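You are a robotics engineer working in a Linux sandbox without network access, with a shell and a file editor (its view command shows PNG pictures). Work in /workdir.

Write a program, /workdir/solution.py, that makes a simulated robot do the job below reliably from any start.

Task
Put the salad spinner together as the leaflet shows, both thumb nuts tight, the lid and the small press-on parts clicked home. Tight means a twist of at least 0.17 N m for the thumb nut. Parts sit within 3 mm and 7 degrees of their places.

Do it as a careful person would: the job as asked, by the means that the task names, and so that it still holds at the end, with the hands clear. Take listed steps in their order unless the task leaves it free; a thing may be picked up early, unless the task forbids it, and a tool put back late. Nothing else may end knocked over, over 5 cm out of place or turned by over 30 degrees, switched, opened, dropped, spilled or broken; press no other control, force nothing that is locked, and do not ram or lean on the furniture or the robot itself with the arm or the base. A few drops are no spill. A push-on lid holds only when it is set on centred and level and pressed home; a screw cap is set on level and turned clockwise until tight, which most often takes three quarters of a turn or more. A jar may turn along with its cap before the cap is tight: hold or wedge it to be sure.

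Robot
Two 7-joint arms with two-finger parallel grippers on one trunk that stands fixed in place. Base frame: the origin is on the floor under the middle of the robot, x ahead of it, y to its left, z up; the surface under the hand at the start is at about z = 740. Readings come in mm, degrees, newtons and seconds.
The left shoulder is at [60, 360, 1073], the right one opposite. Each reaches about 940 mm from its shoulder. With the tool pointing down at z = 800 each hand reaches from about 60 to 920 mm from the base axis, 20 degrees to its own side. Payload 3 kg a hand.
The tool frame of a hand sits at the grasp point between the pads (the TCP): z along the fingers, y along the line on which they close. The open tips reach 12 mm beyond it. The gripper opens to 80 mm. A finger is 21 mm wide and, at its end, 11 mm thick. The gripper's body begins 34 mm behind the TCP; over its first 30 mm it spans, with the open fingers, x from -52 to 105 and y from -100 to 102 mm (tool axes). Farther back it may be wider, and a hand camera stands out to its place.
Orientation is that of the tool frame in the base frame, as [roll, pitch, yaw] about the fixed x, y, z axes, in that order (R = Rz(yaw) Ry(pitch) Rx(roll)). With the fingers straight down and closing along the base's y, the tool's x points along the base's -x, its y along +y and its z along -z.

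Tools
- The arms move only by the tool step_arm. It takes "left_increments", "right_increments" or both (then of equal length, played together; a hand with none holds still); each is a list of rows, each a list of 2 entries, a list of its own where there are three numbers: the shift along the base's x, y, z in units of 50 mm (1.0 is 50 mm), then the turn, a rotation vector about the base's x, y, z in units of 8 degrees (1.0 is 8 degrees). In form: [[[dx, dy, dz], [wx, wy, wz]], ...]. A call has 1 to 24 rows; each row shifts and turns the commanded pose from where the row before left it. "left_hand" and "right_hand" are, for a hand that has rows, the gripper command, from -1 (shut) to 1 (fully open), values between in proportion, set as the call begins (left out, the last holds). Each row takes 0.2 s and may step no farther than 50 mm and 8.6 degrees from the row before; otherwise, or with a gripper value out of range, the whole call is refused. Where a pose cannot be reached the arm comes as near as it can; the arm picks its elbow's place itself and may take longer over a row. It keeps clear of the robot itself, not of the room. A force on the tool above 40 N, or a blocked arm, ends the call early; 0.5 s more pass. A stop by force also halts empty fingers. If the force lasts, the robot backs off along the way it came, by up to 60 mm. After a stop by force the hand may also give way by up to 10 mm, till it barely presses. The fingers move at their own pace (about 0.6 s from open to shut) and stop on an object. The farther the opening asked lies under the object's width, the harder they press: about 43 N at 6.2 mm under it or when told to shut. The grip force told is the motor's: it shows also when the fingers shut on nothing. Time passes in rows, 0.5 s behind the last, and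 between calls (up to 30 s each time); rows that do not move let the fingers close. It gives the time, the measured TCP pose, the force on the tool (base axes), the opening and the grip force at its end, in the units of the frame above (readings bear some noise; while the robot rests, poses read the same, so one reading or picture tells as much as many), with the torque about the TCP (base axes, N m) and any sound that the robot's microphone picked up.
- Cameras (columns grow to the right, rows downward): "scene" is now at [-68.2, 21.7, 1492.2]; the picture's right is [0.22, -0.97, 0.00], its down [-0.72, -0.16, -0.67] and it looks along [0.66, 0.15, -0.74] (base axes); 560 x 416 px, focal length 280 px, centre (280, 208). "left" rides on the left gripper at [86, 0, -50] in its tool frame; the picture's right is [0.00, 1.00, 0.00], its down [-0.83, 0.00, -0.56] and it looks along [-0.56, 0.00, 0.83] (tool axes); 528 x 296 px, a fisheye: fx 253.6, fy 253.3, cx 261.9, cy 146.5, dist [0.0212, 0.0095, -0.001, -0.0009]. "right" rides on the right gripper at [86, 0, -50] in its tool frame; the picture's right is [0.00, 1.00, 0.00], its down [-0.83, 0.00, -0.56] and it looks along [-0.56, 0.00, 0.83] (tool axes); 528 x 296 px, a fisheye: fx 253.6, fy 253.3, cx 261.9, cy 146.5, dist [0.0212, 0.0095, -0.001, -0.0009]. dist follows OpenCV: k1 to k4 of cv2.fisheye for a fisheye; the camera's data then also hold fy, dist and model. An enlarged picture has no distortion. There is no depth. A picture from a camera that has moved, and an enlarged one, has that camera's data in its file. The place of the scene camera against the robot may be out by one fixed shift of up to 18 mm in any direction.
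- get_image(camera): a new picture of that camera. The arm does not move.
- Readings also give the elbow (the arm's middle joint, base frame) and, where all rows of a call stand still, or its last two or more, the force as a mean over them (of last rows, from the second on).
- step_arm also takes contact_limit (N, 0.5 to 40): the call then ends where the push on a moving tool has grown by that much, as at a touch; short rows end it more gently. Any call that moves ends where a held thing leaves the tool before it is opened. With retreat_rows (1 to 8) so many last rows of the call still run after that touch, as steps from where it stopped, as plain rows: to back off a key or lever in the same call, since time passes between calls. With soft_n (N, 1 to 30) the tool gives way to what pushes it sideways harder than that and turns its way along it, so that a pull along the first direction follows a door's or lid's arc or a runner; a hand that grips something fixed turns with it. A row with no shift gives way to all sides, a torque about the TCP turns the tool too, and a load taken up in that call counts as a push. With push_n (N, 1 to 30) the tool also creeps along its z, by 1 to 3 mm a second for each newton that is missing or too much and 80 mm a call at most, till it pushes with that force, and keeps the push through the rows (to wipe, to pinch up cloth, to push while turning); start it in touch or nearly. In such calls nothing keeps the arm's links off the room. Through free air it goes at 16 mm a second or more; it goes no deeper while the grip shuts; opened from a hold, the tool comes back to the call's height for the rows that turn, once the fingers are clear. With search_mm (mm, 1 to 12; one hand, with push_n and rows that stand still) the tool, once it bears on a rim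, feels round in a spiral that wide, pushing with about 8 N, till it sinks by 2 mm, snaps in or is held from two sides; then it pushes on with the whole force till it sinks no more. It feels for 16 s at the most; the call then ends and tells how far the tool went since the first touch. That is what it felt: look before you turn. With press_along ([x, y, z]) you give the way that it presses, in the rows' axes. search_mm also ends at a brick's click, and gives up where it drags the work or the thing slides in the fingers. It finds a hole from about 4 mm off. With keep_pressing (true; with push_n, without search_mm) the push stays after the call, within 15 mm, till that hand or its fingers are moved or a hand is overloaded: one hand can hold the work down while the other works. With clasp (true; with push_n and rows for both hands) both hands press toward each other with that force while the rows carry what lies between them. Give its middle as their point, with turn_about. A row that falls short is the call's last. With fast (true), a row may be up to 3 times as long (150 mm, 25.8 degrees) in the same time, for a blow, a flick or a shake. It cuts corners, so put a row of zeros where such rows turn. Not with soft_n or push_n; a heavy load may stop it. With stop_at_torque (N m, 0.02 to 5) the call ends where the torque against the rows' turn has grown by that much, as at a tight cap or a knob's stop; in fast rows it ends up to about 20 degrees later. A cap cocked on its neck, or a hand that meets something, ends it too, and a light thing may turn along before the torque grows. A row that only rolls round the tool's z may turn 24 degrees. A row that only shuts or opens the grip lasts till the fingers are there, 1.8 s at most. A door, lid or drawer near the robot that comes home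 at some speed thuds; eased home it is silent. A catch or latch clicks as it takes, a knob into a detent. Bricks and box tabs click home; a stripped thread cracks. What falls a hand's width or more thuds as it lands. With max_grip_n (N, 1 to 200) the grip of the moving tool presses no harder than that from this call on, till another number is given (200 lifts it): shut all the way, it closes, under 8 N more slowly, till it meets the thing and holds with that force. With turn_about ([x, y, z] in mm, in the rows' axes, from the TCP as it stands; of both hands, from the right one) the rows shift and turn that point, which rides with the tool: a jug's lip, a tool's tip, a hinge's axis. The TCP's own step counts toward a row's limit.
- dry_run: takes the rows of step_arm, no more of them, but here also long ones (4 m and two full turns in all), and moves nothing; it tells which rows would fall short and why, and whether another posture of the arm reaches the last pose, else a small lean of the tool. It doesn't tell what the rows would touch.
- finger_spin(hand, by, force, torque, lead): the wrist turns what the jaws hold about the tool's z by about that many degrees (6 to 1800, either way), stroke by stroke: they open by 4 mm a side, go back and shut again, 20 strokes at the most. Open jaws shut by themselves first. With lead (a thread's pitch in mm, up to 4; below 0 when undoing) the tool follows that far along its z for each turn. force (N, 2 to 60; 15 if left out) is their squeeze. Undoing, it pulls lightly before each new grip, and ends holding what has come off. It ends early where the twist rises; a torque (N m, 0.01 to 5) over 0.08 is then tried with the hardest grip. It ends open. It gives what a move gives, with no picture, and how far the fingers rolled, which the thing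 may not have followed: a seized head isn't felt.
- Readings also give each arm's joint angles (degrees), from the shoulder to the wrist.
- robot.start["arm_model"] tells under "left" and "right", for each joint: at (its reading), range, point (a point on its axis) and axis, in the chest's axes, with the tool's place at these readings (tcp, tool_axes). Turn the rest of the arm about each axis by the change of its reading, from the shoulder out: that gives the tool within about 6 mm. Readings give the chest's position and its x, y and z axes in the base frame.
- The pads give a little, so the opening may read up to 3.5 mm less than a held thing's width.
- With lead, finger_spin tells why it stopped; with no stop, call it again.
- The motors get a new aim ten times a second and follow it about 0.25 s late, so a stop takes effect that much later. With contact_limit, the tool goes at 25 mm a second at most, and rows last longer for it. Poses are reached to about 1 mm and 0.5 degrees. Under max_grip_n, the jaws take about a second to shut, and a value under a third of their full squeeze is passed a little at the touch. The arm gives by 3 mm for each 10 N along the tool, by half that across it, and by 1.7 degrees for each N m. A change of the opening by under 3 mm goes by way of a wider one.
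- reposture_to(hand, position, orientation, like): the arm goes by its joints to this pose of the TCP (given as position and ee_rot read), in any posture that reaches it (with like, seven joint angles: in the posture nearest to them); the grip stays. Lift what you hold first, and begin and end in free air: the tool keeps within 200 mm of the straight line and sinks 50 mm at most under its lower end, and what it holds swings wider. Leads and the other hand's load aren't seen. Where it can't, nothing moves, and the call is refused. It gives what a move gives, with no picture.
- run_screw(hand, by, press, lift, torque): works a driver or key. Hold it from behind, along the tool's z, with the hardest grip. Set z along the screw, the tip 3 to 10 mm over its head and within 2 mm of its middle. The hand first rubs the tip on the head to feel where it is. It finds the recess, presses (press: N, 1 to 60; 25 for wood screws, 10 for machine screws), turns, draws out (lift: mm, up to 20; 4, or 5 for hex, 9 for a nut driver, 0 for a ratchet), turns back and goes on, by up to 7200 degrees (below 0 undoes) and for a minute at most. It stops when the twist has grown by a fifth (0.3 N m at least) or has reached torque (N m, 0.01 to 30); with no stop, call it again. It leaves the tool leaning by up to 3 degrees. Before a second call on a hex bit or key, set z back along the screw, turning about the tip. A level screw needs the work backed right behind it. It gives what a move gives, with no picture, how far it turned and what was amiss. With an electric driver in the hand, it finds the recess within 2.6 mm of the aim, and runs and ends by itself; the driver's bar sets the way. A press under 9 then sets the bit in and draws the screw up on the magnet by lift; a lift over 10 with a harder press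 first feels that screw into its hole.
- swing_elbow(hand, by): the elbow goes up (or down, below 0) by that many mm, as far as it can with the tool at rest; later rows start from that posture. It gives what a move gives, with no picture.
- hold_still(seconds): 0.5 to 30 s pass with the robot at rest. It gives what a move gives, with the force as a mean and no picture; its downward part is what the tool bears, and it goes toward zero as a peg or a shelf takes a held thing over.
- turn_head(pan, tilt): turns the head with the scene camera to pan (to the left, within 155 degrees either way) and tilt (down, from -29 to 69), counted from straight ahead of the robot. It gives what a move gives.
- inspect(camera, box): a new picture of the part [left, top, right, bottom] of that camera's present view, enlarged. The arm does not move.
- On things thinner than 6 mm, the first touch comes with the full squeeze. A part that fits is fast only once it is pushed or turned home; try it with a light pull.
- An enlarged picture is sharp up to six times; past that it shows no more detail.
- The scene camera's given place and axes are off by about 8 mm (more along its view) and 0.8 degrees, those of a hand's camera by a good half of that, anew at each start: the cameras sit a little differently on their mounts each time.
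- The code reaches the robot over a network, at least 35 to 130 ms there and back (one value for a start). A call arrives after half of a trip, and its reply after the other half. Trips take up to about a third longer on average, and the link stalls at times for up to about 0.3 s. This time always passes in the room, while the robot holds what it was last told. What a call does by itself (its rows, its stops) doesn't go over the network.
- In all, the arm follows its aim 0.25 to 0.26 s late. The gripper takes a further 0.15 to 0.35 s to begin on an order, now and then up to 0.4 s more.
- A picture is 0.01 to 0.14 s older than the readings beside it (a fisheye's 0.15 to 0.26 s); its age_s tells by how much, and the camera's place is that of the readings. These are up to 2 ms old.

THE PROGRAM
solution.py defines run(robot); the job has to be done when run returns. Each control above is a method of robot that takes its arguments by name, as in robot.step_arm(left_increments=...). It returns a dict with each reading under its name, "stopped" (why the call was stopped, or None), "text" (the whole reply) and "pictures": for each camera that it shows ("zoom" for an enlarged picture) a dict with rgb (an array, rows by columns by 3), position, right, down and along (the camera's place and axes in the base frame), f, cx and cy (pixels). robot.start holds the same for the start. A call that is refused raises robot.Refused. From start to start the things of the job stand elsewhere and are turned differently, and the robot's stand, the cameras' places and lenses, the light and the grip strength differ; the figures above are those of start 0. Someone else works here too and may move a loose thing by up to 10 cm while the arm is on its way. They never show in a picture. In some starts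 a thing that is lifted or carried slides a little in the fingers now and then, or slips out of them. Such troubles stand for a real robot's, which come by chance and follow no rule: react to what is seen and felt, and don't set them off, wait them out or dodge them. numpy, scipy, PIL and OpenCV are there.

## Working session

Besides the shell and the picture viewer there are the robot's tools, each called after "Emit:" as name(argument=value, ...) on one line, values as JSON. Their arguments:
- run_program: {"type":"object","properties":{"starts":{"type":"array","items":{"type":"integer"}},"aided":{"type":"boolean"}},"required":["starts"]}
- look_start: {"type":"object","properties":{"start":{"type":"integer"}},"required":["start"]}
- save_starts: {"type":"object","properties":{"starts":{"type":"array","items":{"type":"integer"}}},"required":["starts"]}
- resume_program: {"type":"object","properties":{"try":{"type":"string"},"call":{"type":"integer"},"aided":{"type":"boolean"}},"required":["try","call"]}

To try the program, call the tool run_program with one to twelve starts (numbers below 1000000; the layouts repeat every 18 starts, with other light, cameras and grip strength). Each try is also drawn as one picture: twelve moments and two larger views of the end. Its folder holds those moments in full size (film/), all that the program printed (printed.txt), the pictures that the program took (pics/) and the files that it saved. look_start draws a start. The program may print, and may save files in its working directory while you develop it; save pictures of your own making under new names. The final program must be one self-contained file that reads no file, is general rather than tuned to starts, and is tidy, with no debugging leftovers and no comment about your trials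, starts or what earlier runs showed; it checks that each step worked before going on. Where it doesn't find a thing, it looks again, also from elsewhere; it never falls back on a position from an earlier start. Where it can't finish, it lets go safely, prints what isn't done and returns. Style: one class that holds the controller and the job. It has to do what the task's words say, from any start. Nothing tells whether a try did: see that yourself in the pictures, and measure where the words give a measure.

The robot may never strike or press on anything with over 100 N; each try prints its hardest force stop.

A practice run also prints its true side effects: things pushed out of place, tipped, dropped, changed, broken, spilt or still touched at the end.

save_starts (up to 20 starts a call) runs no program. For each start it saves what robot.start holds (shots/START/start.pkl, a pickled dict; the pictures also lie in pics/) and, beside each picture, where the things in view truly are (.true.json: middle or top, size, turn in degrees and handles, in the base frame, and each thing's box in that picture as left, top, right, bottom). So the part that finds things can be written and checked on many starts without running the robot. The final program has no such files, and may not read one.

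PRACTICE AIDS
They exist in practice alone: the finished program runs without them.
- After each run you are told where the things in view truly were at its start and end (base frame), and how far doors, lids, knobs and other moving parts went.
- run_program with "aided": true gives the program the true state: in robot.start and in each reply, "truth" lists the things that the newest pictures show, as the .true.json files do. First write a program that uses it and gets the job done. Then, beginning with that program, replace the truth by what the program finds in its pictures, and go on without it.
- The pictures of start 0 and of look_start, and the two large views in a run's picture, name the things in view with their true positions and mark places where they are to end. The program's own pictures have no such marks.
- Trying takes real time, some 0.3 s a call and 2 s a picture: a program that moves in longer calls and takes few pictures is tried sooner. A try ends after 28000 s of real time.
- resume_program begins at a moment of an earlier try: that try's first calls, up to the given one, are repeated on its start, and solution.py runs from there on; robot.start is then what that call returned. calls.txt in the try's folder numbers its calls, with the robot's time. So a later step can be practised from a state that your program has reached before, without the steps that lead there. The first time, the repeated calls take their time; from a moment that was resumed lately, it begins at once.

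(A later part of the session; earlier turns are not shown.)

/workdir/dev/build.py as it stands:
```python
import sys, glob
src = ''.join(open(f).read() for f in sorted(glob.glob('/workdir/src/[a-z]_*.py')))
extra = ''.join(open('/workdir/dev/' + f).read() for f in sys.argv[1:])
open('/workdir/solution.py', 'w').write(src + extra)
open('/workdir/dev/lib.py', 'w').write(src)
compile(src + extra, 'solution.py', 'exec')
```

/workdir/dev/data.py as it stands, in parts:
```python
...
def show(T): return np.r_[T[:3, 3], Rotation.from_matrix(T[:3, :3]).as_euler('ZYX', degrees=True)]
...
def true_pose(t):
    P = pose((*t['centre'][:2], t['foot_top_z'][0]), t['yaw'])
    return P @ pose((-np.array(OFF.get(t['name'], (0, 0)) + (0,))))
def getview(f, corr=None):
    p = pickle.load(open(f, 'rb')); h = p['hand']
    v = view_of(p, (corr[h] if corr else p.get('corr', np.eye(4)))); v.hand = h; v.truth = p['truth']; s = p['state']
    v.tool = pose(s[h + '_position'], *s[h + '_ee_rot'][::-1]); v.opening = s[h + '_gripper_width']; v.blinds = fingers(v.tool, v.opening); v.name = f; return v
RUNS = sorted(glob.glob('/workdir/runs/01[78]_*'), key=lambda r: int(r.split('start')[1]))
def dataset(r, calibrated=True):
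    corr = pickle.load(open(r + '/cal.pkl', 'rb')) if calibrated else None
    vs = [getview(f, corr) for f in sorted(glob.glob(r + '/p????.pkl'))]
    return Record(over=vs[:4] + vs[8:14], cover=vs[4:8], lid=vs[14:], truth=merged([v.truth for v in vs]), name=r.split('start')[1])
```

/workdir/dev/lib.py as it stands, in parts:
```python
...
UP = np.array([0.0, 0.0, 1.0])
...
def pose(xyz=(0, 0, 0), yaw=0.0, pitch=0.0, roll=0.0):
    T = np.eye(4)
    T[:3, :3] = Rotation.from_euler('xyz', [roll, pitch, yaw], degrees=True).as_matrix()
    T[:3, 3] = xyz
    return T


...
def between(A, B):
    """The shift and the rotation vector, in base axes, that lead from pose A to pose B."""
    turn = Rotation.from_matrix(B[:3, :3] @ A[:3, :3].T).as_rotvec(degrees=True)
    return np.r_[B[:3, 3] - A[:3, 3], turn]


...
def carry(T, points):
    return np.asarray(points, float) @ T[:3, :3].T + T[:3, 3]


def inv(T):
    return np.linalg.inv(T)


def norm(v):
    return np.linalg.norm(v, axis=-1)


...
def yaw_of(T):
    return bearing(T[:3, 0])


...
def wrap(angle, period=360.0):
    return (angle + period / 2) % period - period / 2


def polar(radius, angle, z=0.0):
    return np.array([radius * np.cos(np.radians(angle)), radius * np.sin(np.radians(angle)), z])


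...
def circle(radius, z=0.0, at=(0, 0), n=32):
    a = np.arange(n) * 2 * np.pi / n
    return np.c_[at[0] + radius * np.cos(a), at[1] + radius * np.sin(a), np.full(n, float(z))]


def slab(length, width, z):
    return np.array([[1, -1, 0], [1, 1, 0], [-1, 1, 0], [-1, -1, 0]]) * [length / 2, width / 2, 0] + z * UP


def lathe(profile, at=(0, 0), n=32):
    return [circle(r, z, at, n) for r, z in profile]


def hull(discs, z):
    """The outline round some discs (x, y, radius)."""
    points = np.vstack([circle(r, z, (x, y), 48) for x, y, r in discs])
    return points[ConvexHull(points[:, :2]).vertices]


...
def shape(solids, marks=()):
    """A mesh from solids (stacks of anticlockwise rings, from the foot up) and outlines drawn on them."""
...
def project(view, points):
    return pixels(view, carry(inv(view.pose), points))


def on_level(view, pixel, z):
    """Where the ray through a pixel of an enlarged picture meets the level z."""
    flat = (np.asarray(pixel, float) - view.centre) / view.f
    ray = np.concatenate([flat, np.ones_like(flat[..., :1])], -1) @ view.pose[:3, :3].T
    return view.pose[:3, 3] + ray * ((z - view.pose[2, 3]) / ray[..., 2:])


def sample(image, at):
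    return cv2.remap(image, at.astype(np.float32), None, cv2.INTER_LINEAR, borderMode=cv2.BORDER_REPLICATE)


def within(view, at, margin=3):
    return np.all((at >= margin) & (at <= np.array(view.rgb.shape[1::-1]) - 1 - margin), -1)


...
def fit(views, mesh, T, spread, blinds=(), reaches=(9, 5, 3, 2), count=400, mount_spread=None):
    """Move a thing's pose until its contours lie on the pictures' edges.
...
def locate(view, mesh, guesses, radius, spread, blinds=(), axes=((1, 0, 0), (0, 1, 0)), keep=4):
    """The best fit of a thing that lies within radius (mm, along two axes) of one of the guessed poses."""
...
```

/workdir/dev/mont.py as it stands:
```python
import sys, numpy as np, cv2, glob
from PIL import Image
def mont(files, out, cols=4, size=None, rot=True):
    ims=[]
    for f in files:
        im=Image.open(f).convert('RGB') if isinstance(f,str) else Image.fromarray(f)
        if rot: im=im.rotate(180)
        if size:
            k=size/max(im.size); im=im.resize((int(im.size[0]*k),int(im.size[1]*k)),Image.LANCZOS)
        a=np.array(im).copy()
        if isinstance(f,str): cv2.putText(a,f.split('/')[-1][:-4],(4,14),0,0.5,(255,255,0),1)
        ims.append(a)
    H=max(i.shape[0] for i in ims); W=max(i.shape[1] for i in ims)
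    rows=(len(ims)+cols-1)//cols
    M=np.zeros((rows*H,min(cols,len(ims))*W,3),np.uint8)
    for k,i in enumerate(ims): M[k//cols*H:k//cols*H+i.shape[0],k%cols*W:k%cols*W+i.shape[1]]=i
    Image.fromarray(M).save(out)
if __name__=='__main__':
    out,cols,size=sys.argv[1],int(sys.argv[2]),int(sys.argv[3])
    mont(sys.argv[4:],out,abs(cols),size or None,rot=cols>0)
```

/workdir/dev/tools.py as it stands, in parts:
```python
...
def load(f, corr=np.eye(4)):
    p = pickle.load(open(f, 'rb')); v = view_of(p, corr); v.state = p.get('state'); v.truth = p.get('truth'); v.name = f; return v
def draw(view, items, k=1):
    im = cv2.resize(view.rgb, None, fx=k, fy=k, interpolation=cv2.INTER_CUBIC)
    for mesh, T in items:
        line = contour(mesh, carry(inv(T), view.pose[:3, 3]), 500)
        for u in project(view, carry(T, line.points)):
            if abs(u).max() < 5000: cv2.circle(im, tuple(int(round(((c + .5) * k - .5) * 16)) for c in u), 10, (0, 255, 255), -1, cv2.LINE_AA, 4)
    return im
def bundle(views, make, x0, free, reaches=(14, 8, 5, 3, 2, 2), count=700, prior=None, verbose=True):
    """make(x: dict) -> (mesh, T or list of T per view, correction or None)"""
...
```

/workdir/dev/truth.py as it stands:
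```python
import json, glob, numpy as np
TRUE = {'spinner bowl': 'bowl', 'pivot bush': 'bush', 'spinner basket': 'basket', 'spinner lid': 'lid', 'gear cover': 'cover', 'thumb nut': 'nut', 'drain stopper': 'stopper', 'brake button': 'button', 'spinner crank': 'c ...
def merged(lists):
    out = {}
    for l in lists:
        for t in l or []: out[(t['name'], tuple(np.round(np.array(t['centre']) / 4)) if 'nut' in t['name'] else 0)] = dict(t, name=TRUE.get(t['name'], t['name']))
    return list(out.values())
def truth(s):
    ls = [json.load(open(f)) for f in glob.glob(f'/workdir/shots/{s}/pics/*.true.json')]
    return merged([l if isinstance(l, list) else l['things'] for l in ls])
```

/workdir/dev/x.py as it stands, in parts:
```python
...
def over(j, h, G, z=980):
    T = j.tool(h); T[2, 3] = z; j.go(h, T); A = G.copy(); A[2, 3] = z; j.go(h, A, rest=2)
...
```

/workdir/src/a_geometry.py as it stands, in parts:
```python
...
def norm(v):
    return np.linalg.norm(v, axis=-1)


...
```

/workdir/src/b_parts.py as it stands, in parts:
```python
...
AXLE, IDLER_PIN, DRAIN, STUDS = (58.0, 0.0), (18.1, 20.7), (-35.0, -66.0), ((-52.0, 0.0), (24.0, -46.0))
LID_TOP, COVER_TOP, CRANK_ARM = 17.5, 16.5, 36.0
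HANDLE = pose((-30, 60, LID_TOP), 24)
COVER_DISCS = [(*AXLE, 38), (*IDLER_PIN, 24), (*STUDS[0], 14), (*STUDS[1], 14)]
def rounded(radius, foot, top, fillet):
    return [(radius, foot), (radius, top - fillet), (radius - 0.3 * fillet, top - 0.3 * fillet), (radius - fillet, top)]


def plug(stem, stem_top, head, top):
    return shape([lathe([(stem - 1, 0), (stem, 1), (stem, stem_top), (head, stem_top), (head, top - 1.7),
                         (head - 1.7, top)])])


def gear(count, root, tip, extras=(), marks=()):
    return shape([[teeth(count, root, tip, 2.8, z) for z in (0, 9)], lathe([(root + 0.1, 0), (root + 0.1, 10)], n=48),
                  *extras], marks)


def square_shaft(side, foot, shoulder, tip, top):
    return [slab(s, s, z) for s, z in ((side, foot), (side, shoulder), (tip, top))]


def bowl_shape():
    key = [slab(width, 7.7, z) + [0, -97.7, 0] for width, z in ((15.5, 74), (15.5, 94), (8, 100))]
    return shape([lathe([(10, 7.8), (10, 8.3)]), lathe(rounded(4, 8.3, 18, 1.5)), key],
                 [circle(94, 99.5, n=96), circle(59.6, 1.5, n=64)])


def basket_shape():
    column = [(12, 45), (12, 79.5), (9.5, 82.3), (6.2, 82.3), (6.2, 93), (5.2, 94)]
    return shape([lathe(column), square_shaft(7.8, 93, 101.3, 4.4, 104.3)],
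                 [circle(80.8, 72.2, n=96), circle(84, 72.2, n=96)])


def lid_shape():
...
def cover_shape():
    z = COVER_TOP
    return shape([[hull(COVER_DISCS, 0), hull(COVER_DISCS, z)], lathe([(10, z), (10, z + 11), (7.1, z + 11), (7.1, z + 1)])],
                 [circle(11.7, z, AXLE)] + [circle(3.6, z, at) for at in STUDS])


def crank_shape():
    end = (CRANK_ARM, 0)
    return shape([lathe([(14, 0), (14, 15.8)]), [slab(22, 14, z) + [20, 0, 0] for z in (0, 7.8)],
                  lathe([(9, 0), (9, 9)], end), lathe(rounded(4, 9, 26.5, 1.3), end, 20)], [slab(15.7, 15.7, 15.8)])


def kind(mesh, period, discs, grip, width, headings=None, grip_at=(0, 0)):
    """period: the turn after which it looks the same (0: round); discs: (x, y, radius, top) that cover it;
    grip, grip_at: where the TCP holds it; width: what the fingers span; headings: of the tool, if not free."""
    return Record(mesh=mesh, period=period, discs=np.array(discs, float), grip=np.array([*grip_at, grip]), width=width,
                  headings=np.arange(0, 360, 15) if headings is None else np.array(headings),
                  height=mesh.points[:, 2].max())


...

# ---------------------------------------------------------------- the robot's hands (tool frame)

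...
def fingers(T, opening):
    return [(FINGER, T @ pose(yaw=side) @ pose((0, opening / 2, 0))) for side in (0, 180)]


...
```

View /workdir/v/m.png

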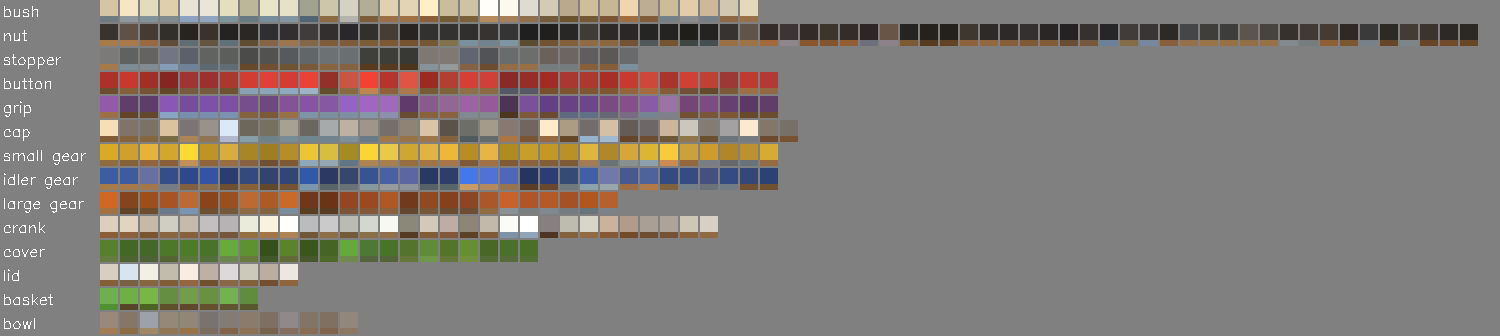

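```bash
cd /workdir/dev && cat > t8.py <<'EOF'
from data import *
ims=[]
for r in RUNS[:8:2]:
    D = dataset(r); t = [t for t in D.truth if t['name']=='tray'][0]; P = true_pose(t)
    v = min(D.over, key=lambda v: norm(v.pose[:2,3]-P[:2,3]-[60,0]))
    g = np.stack(np.meshgrid(np.arange(-150,150,.66), np.arange(190,-190,-.66), [14.]), -1)[:,:,0]
    im = sample(v.rgb, project(v, carry(P, g)))
    for x in (-130,0,130): cv2.line(im,(int((x+150)/.66),0),(int((x+150)/.66),20),(255,255,0))
    for y in (-170,0,170): cv2.line(im,(0,int((190-y)/.66)),(20,int((190-y)/.66)),(255,255,0))
    ims.append(im)
mont(ims,'../v/m.png',4,rot=False)
EOF
python3 t8.py
```

```text
(no output)
```

View /workdir/v/m.png

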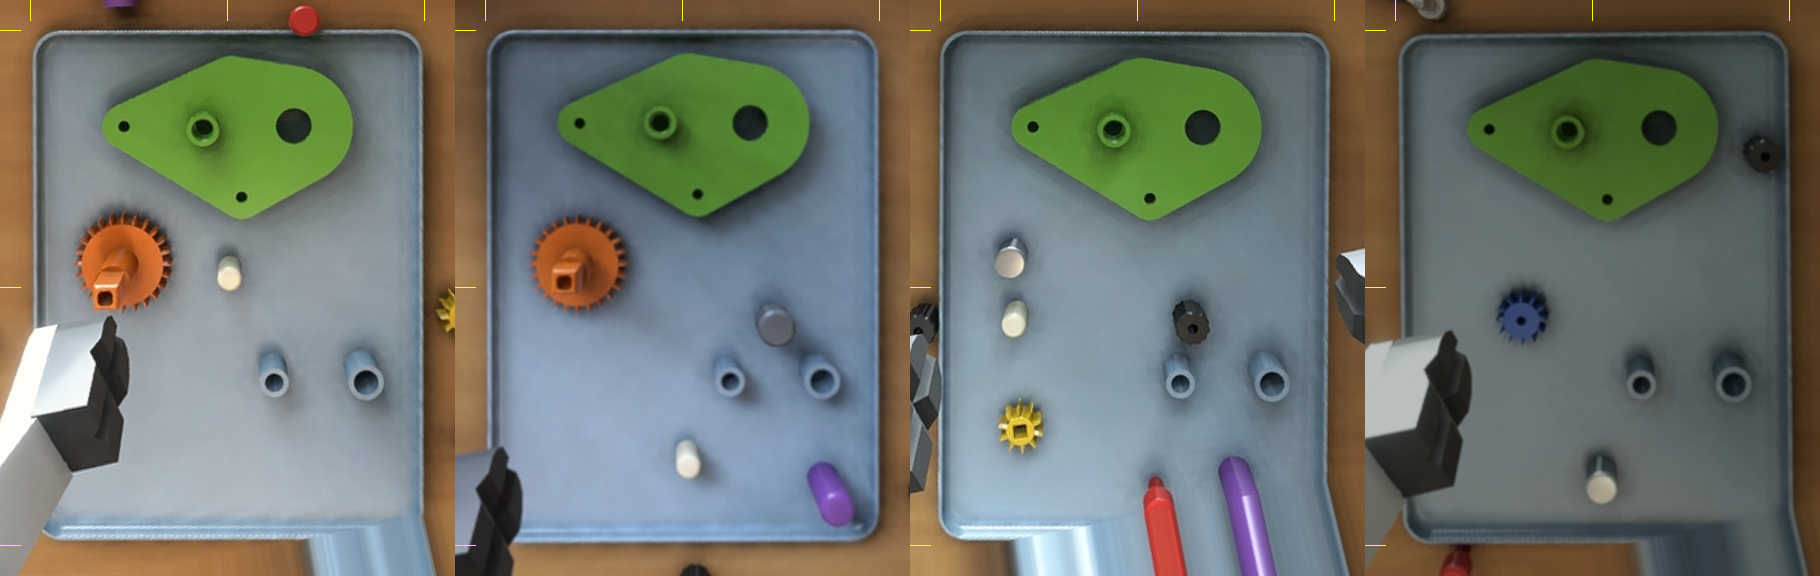

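```bash
cd /workdir/dev && cat > t8.py <<'EOF'
from data import *
from tools import bundle
for r in RUNS[:8:2]:
    D = dataset(r); t = [t for t in D.truth if t['name']=='tray'][0]; P = true_pose(t)
    def make(x):
        def out(w, z): return np.vstack([circle(x['c']-w, z, (a*(x['w']-x['c']), b*(x['l']-x['c'])), 16)[np.arange(4*k, 4*k+5) % 16] for k,(a,b) in enumerate(((1,1),(-1,1),(-1,-1),(1,-1)))])
        m = shape([lathe([(x['r1'],4),(x['r1'],x['h'])],(x['x1'],x['y1'])), lathe([(x['r2'],4),(x['r2'],x['h'])],(x['x2'],x['y2']))], [out(0,x['z']), circle(x['i1'],x['h'],(x['x1'],x['y1'])), circle(x['i2'],x['h'],(x['x2'],x['y2']))])
        return m, P@pose((x['dx'],x['dy'],0),x['a']), None
    x0=dict(c=15,w=130,l=170,z=10,r1=9.5,r2=12,i1=6,i2=8,h=18,x1=30,y1=-60,x2=90,y2=-60,dx=0,dy=0,a=0)
    bundle(D.over[:6]+D.cover, make, x0, list(x0), reaches=(5,4,3,2,2), count=3000)
EOF
python3 t8.py
```

```text
median |r| 0.33 inl 0.63 c=18.31 w=130.44 l=170.27 z=10.06 r1=9.47 r2=11.46 i1=5.71 i2=7.75 h=17.64 x1=30.23 y1=-59.98 x2=90.11 y2=-60.18 dx=0.14 dy=0.24 a=0.08
median |r| 0.48 inl 0.63 c=18.40 w=130.36 l=169.12 z=11.66 r1=9.50 r2=11.55 i1=5.38 i2=7.53 h=17.86 x1=28.76 y1=-59.13 x2=88.61 y2=-59.17 dx=0.00 dy=-0.63 a=-0.04
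median |r| 0.56 inl 0.64 c=14.92 w=129.99 l=170.25 z=9.91 r1=8.85 r2=11.40 i1=5.88 i2=7.82 h=17.79 x1=28.80 y1=-59.45 x2=88.77 y2=-58.87 dx=0.12 dy=-0.39 a=-0.26
median |r| 0.73 inl 0.59 c=17.87 w=130.13 l=170.15 z=11.37 r1=9.44 r2=11.64 i1=5.26 i2=7.57 h=17.99 x1=30.63 y1=-60.13 x2=89.27 y2=-59.94 dx=0.60 dy=-0.83 a=0.15
```

```bash
cd /workdir && python3 - <<'EOF'
import re
p='src/b_parts.py'; s=open(p).read()
s=s[:s.index('def kind(')]+'''def tray_outline(z):
    corners = [(a * (TRAY_HALF[0] - 18), b * (TRAY_HALF[1] - 18), 18) for a in (-1, 1) for b in (-1, 1)]
    return hull(corners, z)


def tray_shape():
    return shape([lathe([(r, TRAY_FLOOR), (r, 18), (r - 3.8, 18), (r - 3.8, 6)], (x, y)) for x, y, r in HOLDERS],
                 [tray_outline(10.5)])


def tray_discs():
    (a, b), rim = TRAY_HALF - 3, []
    for side in (-1, 1):
        rim += [(side * a, y, 5, 12) for y in np.linspace(-b, b, 56)]
        rim += [(x, side * b, 5, 12) for x in np.linspace(-a, a, 43)]
        rim += [(x, side * (b - 6), 7, 12) for x in (6 - a, a - 6)]
    return rim + [(*holder, 18) for holder in HOLDERS]


def kind(mesh, period, discs, tint=None, ring=(7, 16, 15), rests=(), grip=(0, 0, 0), width=0, headings=range(0, 360, 15)):
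    """What the program knows of a kind of part.

    period: the turn after which it looks the same (0: round); discs: (x, y, radius, top) that cover it;
    tint: its brightness and hue against the table's, and how far the brightness varies;
    ring: the least and greatest radius and the height of a round outline on it;
    rests: the tilts at which it can lie; grip, width, headings: where and how the tool holds it.
    """
    return Record(mesh=mesh, period=period, discs=np.array(discs, float), tint=tint, ring=ring, rests=rests,
                  grip=np.array(grip, float), width=width, headings=headings, height=mesh.points[:, 2].max(),
                  radius=norm(mesh.points[:, :2]).max())


WOOD, TRAY_TINT = np.array([4.55, 0.32, 0.42]), (0.3, -0.45, -0.53, 0.45)
KINDS = {
    'tray': kind(tray_shape(), 360, tray_discs(), TRAY_TINT),
    'bowl': kind(bowl_shape(), 360, [(0, 0, 64 + z / 3.2, z) for z in range(10, 101, 10)] + [(0, -96, 9, 100)],
                 ring=(57, 63, 2)),
    'basket': kind(basket_shape(), 90, [(0, 0, 84, 73), (0, 0, 12, 105)], (0.0, -0.67, 0.4, 0.5), (79, 87, 72),
                   grip=(0, 0, 78), width=24),
    'lid': kind(lid_shape(), 360, [(0, 0, 100, LID_TOP), (*AXLE, 4, 76), (*IDLER_PIN, 3, 29)]
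                + [(*at, 6, 45) for at in STUDS] + [(*carry(HANDLE, (x, 0, 0))[:2], 8, 38) for x in range(-18, 19, 9)],
                (0.72, -0.27, -0.38, 0.3), (96, 104, LID_TOP), grip=carry(HANDLE, (0, 0, 14.5)), width=14, headings=(24, 204)),
    'cover': kind(cover_shape(), 360, [(*d, COVER_TOP) for d in COVER_DISCS] + [(0, 0, 10, 28)]
                  + [(x, y, r, COVER_TOP) for x, y, r in ((-26, -1, 21), (-4, -4, 30), (25, -15, 36))],
                  (-0.08, -0.72, 0.48, 0.35), grip=(0, 0, COVER_TOP + 14), width=20),
    'large gear': kind(gear(24, 27, 32.3, [lathe([(11, 10), (11, 32.2)]), square_shaft(14.8, 32.2, 46, 11, 48.4)]),
                       90, [(0, 0, 32.5, 10), (0, 0, 11, 48.5)], (-0.09, 0.34, 0.3, 0.3), (25, 34, 10),
                       grip=(0, 0, 32), width=22),
    'crank': kind(crank_shape(), 360, [(0, 0, 14, 16), (20, 0, 8, 8), (CRANK_ARM, 0, 9, 9), (CRANK_ARM, 0, 4, 27)],
                  (0.65, -0.29, -0.38, 0.35), grip=(0, 0, 15.5), width=28,
                  headings=(0, 15, 30, 150, 165, 180, 195, 210, 330, 345)),
    'idler gear': kind(gear(12, 11.85, 17.2, marks=[circle(3.25, 10)]), 30, [(0, 0, 17.3, 10)], (-0.05, -0.64, -0.93, 0.35),
                       grip=(0, 0, 16.5), width=34, headings=range(0, 360, 30)),
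    'small gear': kind(gear(10, 9.3, 14.75, marks=[slab(9, 9, 10)]), 180, [(0, 0, 14.8, 10)], (0.2, -0.11, 0.7, 0.35),
                       grip=(0, 0, 15), width=29, headings=range(18, 360, 36)),
    'bush': kind(shape([lathe(rounded(8, 0, 15.6, 2))]), 0, [(0, 0, 8, 16)], (0.65, -0.27, -0.28, 0.3),
                 rests=(90,), grip=(0, 0, 22), width=16),
    'nut': kind(shape([lathe([(10.8, 0), (10.8, 13), (10.1, 14)])], [circle(3.3, 14)]), 0, [(0, 0, 11, 14)],
                (-0.6, -0.25, -0.36, 0.28), rests=(90,), grip=(0, 0, 15.5), width=22),
    'stopper': kind(plug(7.3, 9, 12, 22), 0, [(0, 0, 12, 22)], (0.0, -0.32, -0.4, 0.25),
                    rests=(60,), grip=(0, 0, 24), width=24),
    'button': kind(plug(6.6, 12, 10, 22.5), 0, [(0, 0, 10, 23)], (-0.11, 0.8, -0.27, 0.35),
                   rests=(74,), grip=(0, 0, 26), width=20),
    'grip': kind(shape([lathe(rounded(11, 0, 30, 3))], [circle(4.2)]), 0, [(0, 0, 11, 30)], (0.18, 0.1, -0.98, 0.35),
                 rests=(90,), grip=(0, 0, 22), width=22),
    'cap': kind(shape([lathe(rounded(10, 0, 13, 2))]), 0, [(0, 0, 10, 13)], (0.35, -0.26, -0.34, 0.5),
                rests=(90,), grip=(0, 0, 15.5), width=20),
}


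'''+s[s.index("# ---------------------------------------------------------------- the robot's hands"):]
s=s.replace("HANDLE = pose(","TABLE, TRAY_HALF, TRAY_FLOOR, HOLDERS = 740.0, np.array([130, 170]), 4.0, ((30, -60, 9.5), (90, -60, 11.5))\nHANDLE = pose(")
open(p,'w').write(s)
EOF
git init -q . 2>/dev/null; mv src/c_job.py src/d_job.py
cat > src/c_survey.py <<'EOF'


# ---------------------------------------------------------------- finding things in pictures from above

def tints(view):
    """Each pixel's brightness, redness and yellowness against those of the table."""
    r, g, b = np.log(cv2.GaussianBlur(view.rgb, (0, 0), 1).astype(np.float32) + 8).transpose(2, 0, 1)
    tint = np.dstack([(r + g + b) / 3, r - g, g - b])
    some, wood = tint[::4, ::4].reshape(-1, 3), WOOD
    for width in (0.3, 0.2, 0.15):
        weight = np.exp(-norm((some - wood) / [3 * width, width, width]) ** 2)
        wood = (weight @ some + 50 * wood) / (weight.sum() + 50)
    return (tint - wood).astype(np.float32)


def likeness(tint, wanted):
    spread = [wanted[3], *(0.09 + 0.1 * np.abs(np.array(wanted[1:3]) + WOOD[1:]))]
    return np.exp(-0.5 * norm((tint - wanted[:3]) / spread) ** 2).astype(np.float32)


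def unhidden(view, points):
    """Which points lie in the picture and not behind a finger."""
    covered = np.zeros(view.rgb.shape[:2], np.uint8)
    for mesh, T in view.fingers:
        outline = cv2.convexHull(np.clip(project(view, carry(T, mesh.points)), -3000, 3000).astype(np.int32))
        cv2.fillConvexPoly(covered, outline, 1)
    at = project(view, points)
    return within(view, at) & (sample(cv2.dilate(covered, np.ones((25, 25))), at) == 0)


def level_grid(centre, half, step, z):
    span = np.arange(-half, half + step / 2, step)
    x, y = np.meshgrid(span + centre[0], span + centre[1])
    return np.dstack([x, y, np.full_like(x, z)])


def round_spots(view, ring):
    """The middles of the roundish outlines of that size (least and greatest radius, height)."""
    least, most, height = ring
    step = 1 if most < 40 else 2
    grid = level_grid(on_level(view, view.centre, TABLE), 260, step, TABLE + height)
    tone = sample(cv2.GaussianBlur(view.tone, (0, 0), 0.5 * step), project(view, grid))
    gx, gy = (cv2.Sobel(tone, cv2.CV_32F, *d) / 8 for d in ((1, 0), (0, 1)))
    xx, xy, yy = np.sum(gx * gx, 2), np.sum(gx * gy, 2), np.sum(gy * gy, 2)
    scale, total = (unhidden(view, grid) / (xx + yy + 0.045 ** 2)).astype(np.float32), 0
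    for angle in range(0, 180, 15):
        c, s = map(float, polar(1, angle)[:2])
        across = ((c * c * xx + 2 * c * s * xy + s * s * yy) * scale) ** 3
        for side in (-1, 1):
            shifted = [cv2.warpAffine(across, np.array([[1, 0, round(r * c)], [0, 1, round(r * s)]], float),
                                      across.shape, flags=cv2.INTER_NEAREST)
                       for r in side * np.arange(least / step, most / step + 0.1)]
            total = total + np.max(shifted, 0) / 24
    total = cv2.GaussianBlur(total, (0, 0), 1.5)
    peaks = (total == cv2.dilate(total, np.ones((21, 21)))) & (total > 0.25)
    return grid[peaks][np.argsort(-total[peaks])]


def floor_at(tray, at):
    inside = tray is not None and np.all(np.abs(carry(inv(tray), (*at[:2], 0))[:2]) < TRAY_HALF)
    return TABLE + TRAY_FLOOR * inside


def resting(name, at, yaw, tilt=0.0):
    """The pose of a part that rests on the level at[2], with its middle over at."""
    T = pose(yaw=yaw, pitch=tilt)
    middle = carry(T, KINDS[name].height / 2 * UP)
    return pose(at - np.r_[middle[:2], carry(T, KINDS[name].mesh.points)[:, 2].min()]) @ T


def middle_of(thing):
    return carry(thing.pose, KINDS[thing.name].height / 2 * UP)


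def refit(view, name, at, radius, tilts=(0,), blinds=()):
    """The best fit of a part that rests near a point, turned in any way."""
    part = KINDS[name]
    turns = lambda tilt: np.arange(0, 360, 15) if tilt else np.arange(0, part.period or 1, 6 if 'gear' in name else 10)
    guesses = [resting(name, at, yaw, tilt) for tilt in tilts for yaw in turns(tilt)]
    return locate(view, part.mesh, guesses, radius, [4, 4, 0, 0, 0, 8], [*view.fingers, *blinds], keep=3)


def tray_in(views):
    """The tray's pose: the rectangle that covers most of its colour, fitted to its rim."""
    grid = level_grid((650, 0), 600, 5, TABLE + TRAY_FLOOR)
    votes, counts = 0, 0.01
    for view in views:
        seen = unhidden(view, grid)
        votes = votes + seen * sample(likeness(view.tint, TRAY_TINT) - likeness(view.tint, (0, 0, 0, 0.6)), project(view, grid))
        counts = counts + seen
    patch, options = level_grid((0, 0), 220, 5, 0), []
    for yaw in range(0, 180, 4):
        inside = np.all(np.abs(carry(pose(yaw=-yaw), patch)[..., :2]) < TRAY_HALF, -1)
        cover = cv2.filter2D(votes / counts, -1, inside.astype(float), borderType=cv2.BORDER_CONSTANT)
        options.append((cover.max(), yaw, grid.reshape(-1, 3)[cover.argmax()]))
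    _, yaw, at = max(options, key=lambda option: option[0])
    fits = [fit(views, KINDS['tray'].mesh, pose((*at[:2], TABLE), yaw + turn), [15, 15, 0, 0, 0, 4],
                reaches=(24, 16, 10, 5, 3), count=600) for turn in (0, 180)]
    return max(fits, key=lambda f: f.score)


def sightings(view, names, tray, lying=False):
    """Whatever in a picture from above might be one of the named parts, each with a score."""
    found, spots = [], {ring: round_spots(view, ring) for ring in {KINDS[name].ring for name in names}}
    ground = np.maximum(likeness(view.tint, TRAY_TINT), likeness(view.tint, (0, 0, 0, 0.6)))

    def mean_over(image, middle, radii):
        return sample(image, project(view, np.stack([circle(r) for r in radii]) + middle)).mean()

    for name in names:
        part = KINDS[name]
        colour = np.ones_like(ground) if part.tint is None else likeness(view.tint, part.tint)
        size = min(part.radius, part.discs[0, 2])
        for spot in spots[part.ring][:40 if size < 50 else 3]:
            if mean_over(colour, spot, np.linspace(2, size, 5)) < 0.12 or \
                    mean_over(ground, spot, part.radius + np.array([12, 17, 22])) < 0.2:
                continue
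            at = np.r_[spot[:2], floor_at(tray, spot)]
            f = refit(view, name, at, 12 if name == 'cover' else 8, part.rests if lying else (0,))
            thing = Record(name=name, pose=f.pose, view=view)
            thing.colour = mean_over(colour, middle_of(thing), np.linspace(0.3, 0.9, 5) * size)
            thing.shape = f.score
            thing.shown = unhidden(view, carry(f.pose, part.mesh.points)[None]).mean()
            thing.score = f.score * min(1.0, 0.4 + 1.5 * thing.colour) * thing.shown ** 2
            found.append(thing)
    return found
EOF
python3 - <<'EOF'
p='/workdir/dev/data.py'; s=open(p).read()
s=s.replace("v.blinds = fingers(v.tool, v.opening)","v.blinds = v.fingers = fingers(v.tool, v.opening); v.tint = tints(v)")
open(p,'w').write(s)
EOF
python3 dev/build.py; cat > dev/t9.py <<'EOF'
from data import *
from multiprocessing import Pool
cv2.setNumThreads(1)
def one(r):
    D = dataset(r); t0 = time.time(); out = []
    tr = tray_in(D.over); T = {t['name']: t for t in D.truth}
    out.append(f"== {D.name} tray {between(true_pose(T['tray']), tr.pose)[[0,1,5]]} {tr.score:.2f} {time.time()-t0:.1f}s")
    S = [s for v in D.over for s in sightings(v, [n for n in KINDS if n != 'tray'], tr.pose)]
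    for s in S:
        d = [(norm(true_pose(t)[:2, 3] - s.pose[:2, 3]), t) for t in D.truth if t['name'] in KINDS and t['name'] != 'tray']; s.d, t = min(d, key=lambda x: x[0]); s.near = t['name']; s.t = t
        s.view = s.view.name[-8:-4]; s.run = D.name
    out[0] += f' {len(S)} sightings {time.time()-t0:.1f}s'
    return out, S, D.truth
if __name__ == '__main__':
    R = Pool(2).map(one, RUNS); pickle.dump(R, open('sight.pkl', 'wb'))
    for o, _, _ in R: print(*o)
EOF
cat > dev/t10.py <<'EOF'
from data import *
R = pickle.load(open('sight.pkl', 'rb'))
for n in KINDS:
    if n == 'tray': continue
    best, false = [], []
    for o, S, truth in R:
        for t in truth:
            if t['name'] == n and t['tilt'] < 5:
                c = [s for s in S if s.name == n and s.t is t and s.d < 4]
                b = max(c, key=lambda s: s.score) if c else None
                best.append((round(b.score, 2), S[0].run, round(b.shape, 2), round(float(b.colour), 2), round(wrap(yaw_of(b.pose) - t['yaw'], KINDS[n].period or 1))) if b else (0, S[0].run, 0, 0, 0))
        false += [(round(s.score, 2), s.run, s.view, s.near, round(s.d)) for s in S if s.name == n and not (s.near == n and s.d < 4)]
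    print(n, 'worst', [tuple(map(float, b)) for b in sorted(best)[:3]], 'median', np.median([b[0] for b in best]), 'yaw', max(abs(b[4]) for b in best), '\n     false', [(float(f[0]), *f[1:]) for f in sorted(false)[::-1][:4]])
EOF
cd dev; time python3 t9.py; python3 t10.py
```

```text
Still running in the background as job /tmp/bash_jobs.1000/431a4cd3cdca (pid 2650).
```

```bash
kill -- -$(cat /tmp/bash_jobs.1000/431a4cd3cdca/pid); cd /workdir/dev; OMP_NUM_THREADS=1 OPENBLAS_NUM_THREADS=1 timeout 200 python3 - <<'EOF' 2>&1 | cut -c1-160 | head -40
from data import *
import cProfile, pstats
D = dataset(RUNS[0]); pr = cProfile.Profile(); pr.enable()
tr = tray_in(D.over)
S = sightings(D.over[1], [n for n in KINDS if n != 'tray'], tr.pose)
pr.disable(); pstats.Stats(pr).sort_stats('cumtime').print_stats(14)
for s in S: print(s.name, show(s.pose)[:4], round(s.shape, 2), round(float(s.colour), 2), round(s.shown, 2))
EOF
```

```text
         1318562 function calls in 18.589 seconds

   Ordered by: cumulative time
   List reduced from 210 to 14 due to restriction <14>

   ncalls  tottime  percall  cumtime  percall filename:lineno(function)
        1    0.013    0.013   16.889   16.889 /workdir/dev/lib.py:587(sightings)
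       41    0.004    0.000   15.179    0.370 /workdir/dev/lib.py:560(refit)
       41    0.698    0.017   14.968    0.365 /workdir/dev/lib.py:293(locate)
      125    0.399    0.003    6.518    0.052 /workdir/dev/lib.py:245(fit)
     1383    0.193    0.000    5.984    0.004 /workdir/dev/lib.py:235(visible)
     1383    1.187    0.001    4.481    0.003 /workdir/dev/lib.py:147(contour)
    25741    3.175    0.000    3.175    0.000 {method 'reduce' of 'numpy.ufunc' objects}
     5461    0.030    0.000    2.553    0.000 /workdir/dev/lib.py:190(project)
     3949    0.742    0.000    2.192    0.001 /workdir/dev/lib.py:136(hidden)
        1    0.021    0.021    1.700    1.700 /workdir/dev/lib.py:568(tray_in)
      552    0.594    0.001    1.664    0.003 /workdir/dev/lib.py:217(edges_near)
    22289    1.426    0.000    1.444    0.000 /workdir/dev/lib.py:46(carry)
       41    0.261    0.006    1.404    0.034 /workdir/dev/lib.py:286(edge_directions)


bowl [747.37 -78.24 742.5   38.9 ] 0.19 1.0 0.98
bowl [ 757.48    2.97  742.5  -171.25] 0.19 1.0 0.89
bowl [ 757.07 -155.84  742.5   -79.02] 0.19 1.0 0.96
basket [716.43 -81.05 699.    49.7 ] 0.17 0.4 1.0
basket [776.34 -52.93 699.    19.64] 0.15 0.37 1.0
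basket [756.43 -50.08 699.    10.58] 0.2 0.45 1.0
cover [ 749.35 -106.95  744.     89.42] 0.34 0.75 1.0
cover [753.35 -49.18 744.   -89.96] 0.86 0.84 1.0
cover [917.14 137.31 740.    66.36] 0.44 0.13 0.54
cover [765.02  -3.22 744.   -79.93] 0.26 0.4 1.0
cover [703.07 -78.49 744.   -29.32] 0.31 0.34 1.0
cover [ 807.57  -86.66  744.   -159.39] 0.34 0.21 1.0
cover [ 803.98  -78.85  744.   -150.87] 0.36 0.29 1.0
cover [ 799.75  -40.59  744.   -168.4 ] 0.22 0.25 1.0
cover [ 772.02 -128.94  744.    121.25] 0.34 0.41 1.0
cover [ 725.59 -115.19  744.     54.18] 0.24 0.42 1.0
large gear [660.08   5.75 744.    -0.02] 0.81 0.32 0.76
large gear [663.29  34.67 744.    -0.24] 0.32 0.12 0.7
```

```bash
cd /workdir && python3 - <<'EOF'
p='src/a_geometry.py'; s=open(p).read()
s=s.replace("    return np.linalg.norm(v, axis=-1)","    return np.sqrt(np.einsum('...i,...i', v, v))")
open(p,'w').write(s)
p='src/c_survey.py'; s=open(p).read()
s=s.replace("    return grid[peaks][np.argsort(-total[peaks])]","    return list(zip(total[peaks], grid[peaks]))")
s=s.replace("carry(T, KINDS[name].mesh.points)[:, 2].min()]","min(0, carry(T, KINDS[name].mesh.points)[:, 2].min())]")
open(p,'w').write(s)
EOF
python3 dev/build.py; cd dev; cat > t11.py <<'EOF'
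from data import *
from multiprocessing import Pool
cv2.setNumThreads(1)
def one(r):
    D = dataset(r); out = []
    for v in D.over:
        for ring in {K.ring for K in KINDS.values()}:
            for val, p in round_spots(v, ring):
                c = [(norm(true_pose(t)[:2, 3] - p[:2]) if t['tilt'] < 5 else norm(t['centre'][:2] - p[:2]), t['name'] + '*' * (t['tilt'] > 5)) for t in D.truth if t['name'] in KINDS and t['name'] != 'tray' and KINDS[t['name']].ring == ring]
                out.append((ring, val, *min(c), D.name, v.name[-6:-4]))
    return out
if __name__ == '__main__':
    t0 = time.time(); R = sum(Pool(2).map(one, [RUNS[k] for k in (0, 3, 6, 8, 12, 14)]), []); print(time.time() - t0)
    for n in sorted({r[3] for r in R}):
        x = [r for r in R if r[3] == n and r[2] < 14]
        print(n, len(x), np.percentile([r[1] for r in x], [0, 10, 50, 100]), 'off', np.percentile([r[2] for r in x], [50, 90, 100]))
    for ring in {r[0] for r in R}:
        x = np.array([r[1] for r in R if r[0] == ring and r[2] >= 14]); print(ring, [int((x > t).sum()) for t in (.25, .35, .45, .55, .65, .75)])
EOF
export OMP_NUM_THREADS=1 OPENBLAS_NUM_THREADS=1; timeout 400 python3 t11.py
```

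```text
35.56680750846863
basket 14 [0.31 0.39 0.62 0.9 ] off [1.68 3.35 5.13]
bowl 14 [0.27 0.28 0.43 0.58] off [ 1.97 12.83 13.87]
bush 17 [0.36 0.7  0.8  0.87] off [ 1.18  2.67 11.74]
button 13 [0.4  0.65 0.71 0.81] off [3.09 4.08 4.39]
cap 15 [0.39 0.6  0.78 0.9 ] off [1.78 4.14 4.41]
cover 15 [0.3  0.52 0.86 0.86] off [ 6.73 11.07 11.5 ]
crank 14 [0.57 0.89 0.93 0.95] off [1.28 3.18 4.67]
grip 15 [0.54 0.59 0.75 0.85] off [ 7.81 10.37 11.17]
grip* 2 [0.58 0.58 0.58 0.58] off [1.82 2.97 3.26]
idler gear 19 [0.28 0.63 0.71 0.76] off [ 3.6   7.2  13.22]
large gear 21 [0.25 0.42 0.67 0.77] off [ 4.58 11.05 13.64]
lid 25 [0.3  0.33 0.51 0.96] off [ 3.83 10.65 12.94]
nut 31 [0.26 0.51 0.77 0.84] off [ 4.43 11.3  13.27]
small gear 13 [0.7  0.72 0.75 0.8 ] off [3.29 5.88 9.33]
stopper 12 [0.43 0.48 0.63 0.77] off [5.62 7.38 7.94]
stopper* 3 [0.3  0.37 0.66 0.77] off [ 2.85  9.39 11.02]
(96, 104, 17.5) [268, 29, 12, 11, 5, 3]
(25, 34, 10) [1279, 566, 298, 119, 12, 0]
(57, 63, 2) [455, 126, 55, 17, 0, 0]
(79, 87, 72) [313, 52, 19, 14, 11, 7]
(7, 16, 15) [1956, 1232, 806, 481, 264, 76]
```

```bash
cd /workdir/dev; cat > t8.py <<'EOF'
from data import *
ims=[]
for r in RUNS[:12]:
    D = dataset(r); t = [t for t in D.truth if t['name']=='bowl'][0]; P = true_pose(t)
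    v = min(D.over, key=lambda v: norm(v.pose[:2,3]-P[:2,3]-[20,0]))
    ims.append(cv2.resize(draw(v, [(KINDS['bowl'].mesh, P)] if len(ims)%4==0 else []),(330,330),interpolation=cv2.INTER_AREA))
mont(ims,'../v/m.png',6)
EOF
python3 t8.py
```

```text
(no output)
```

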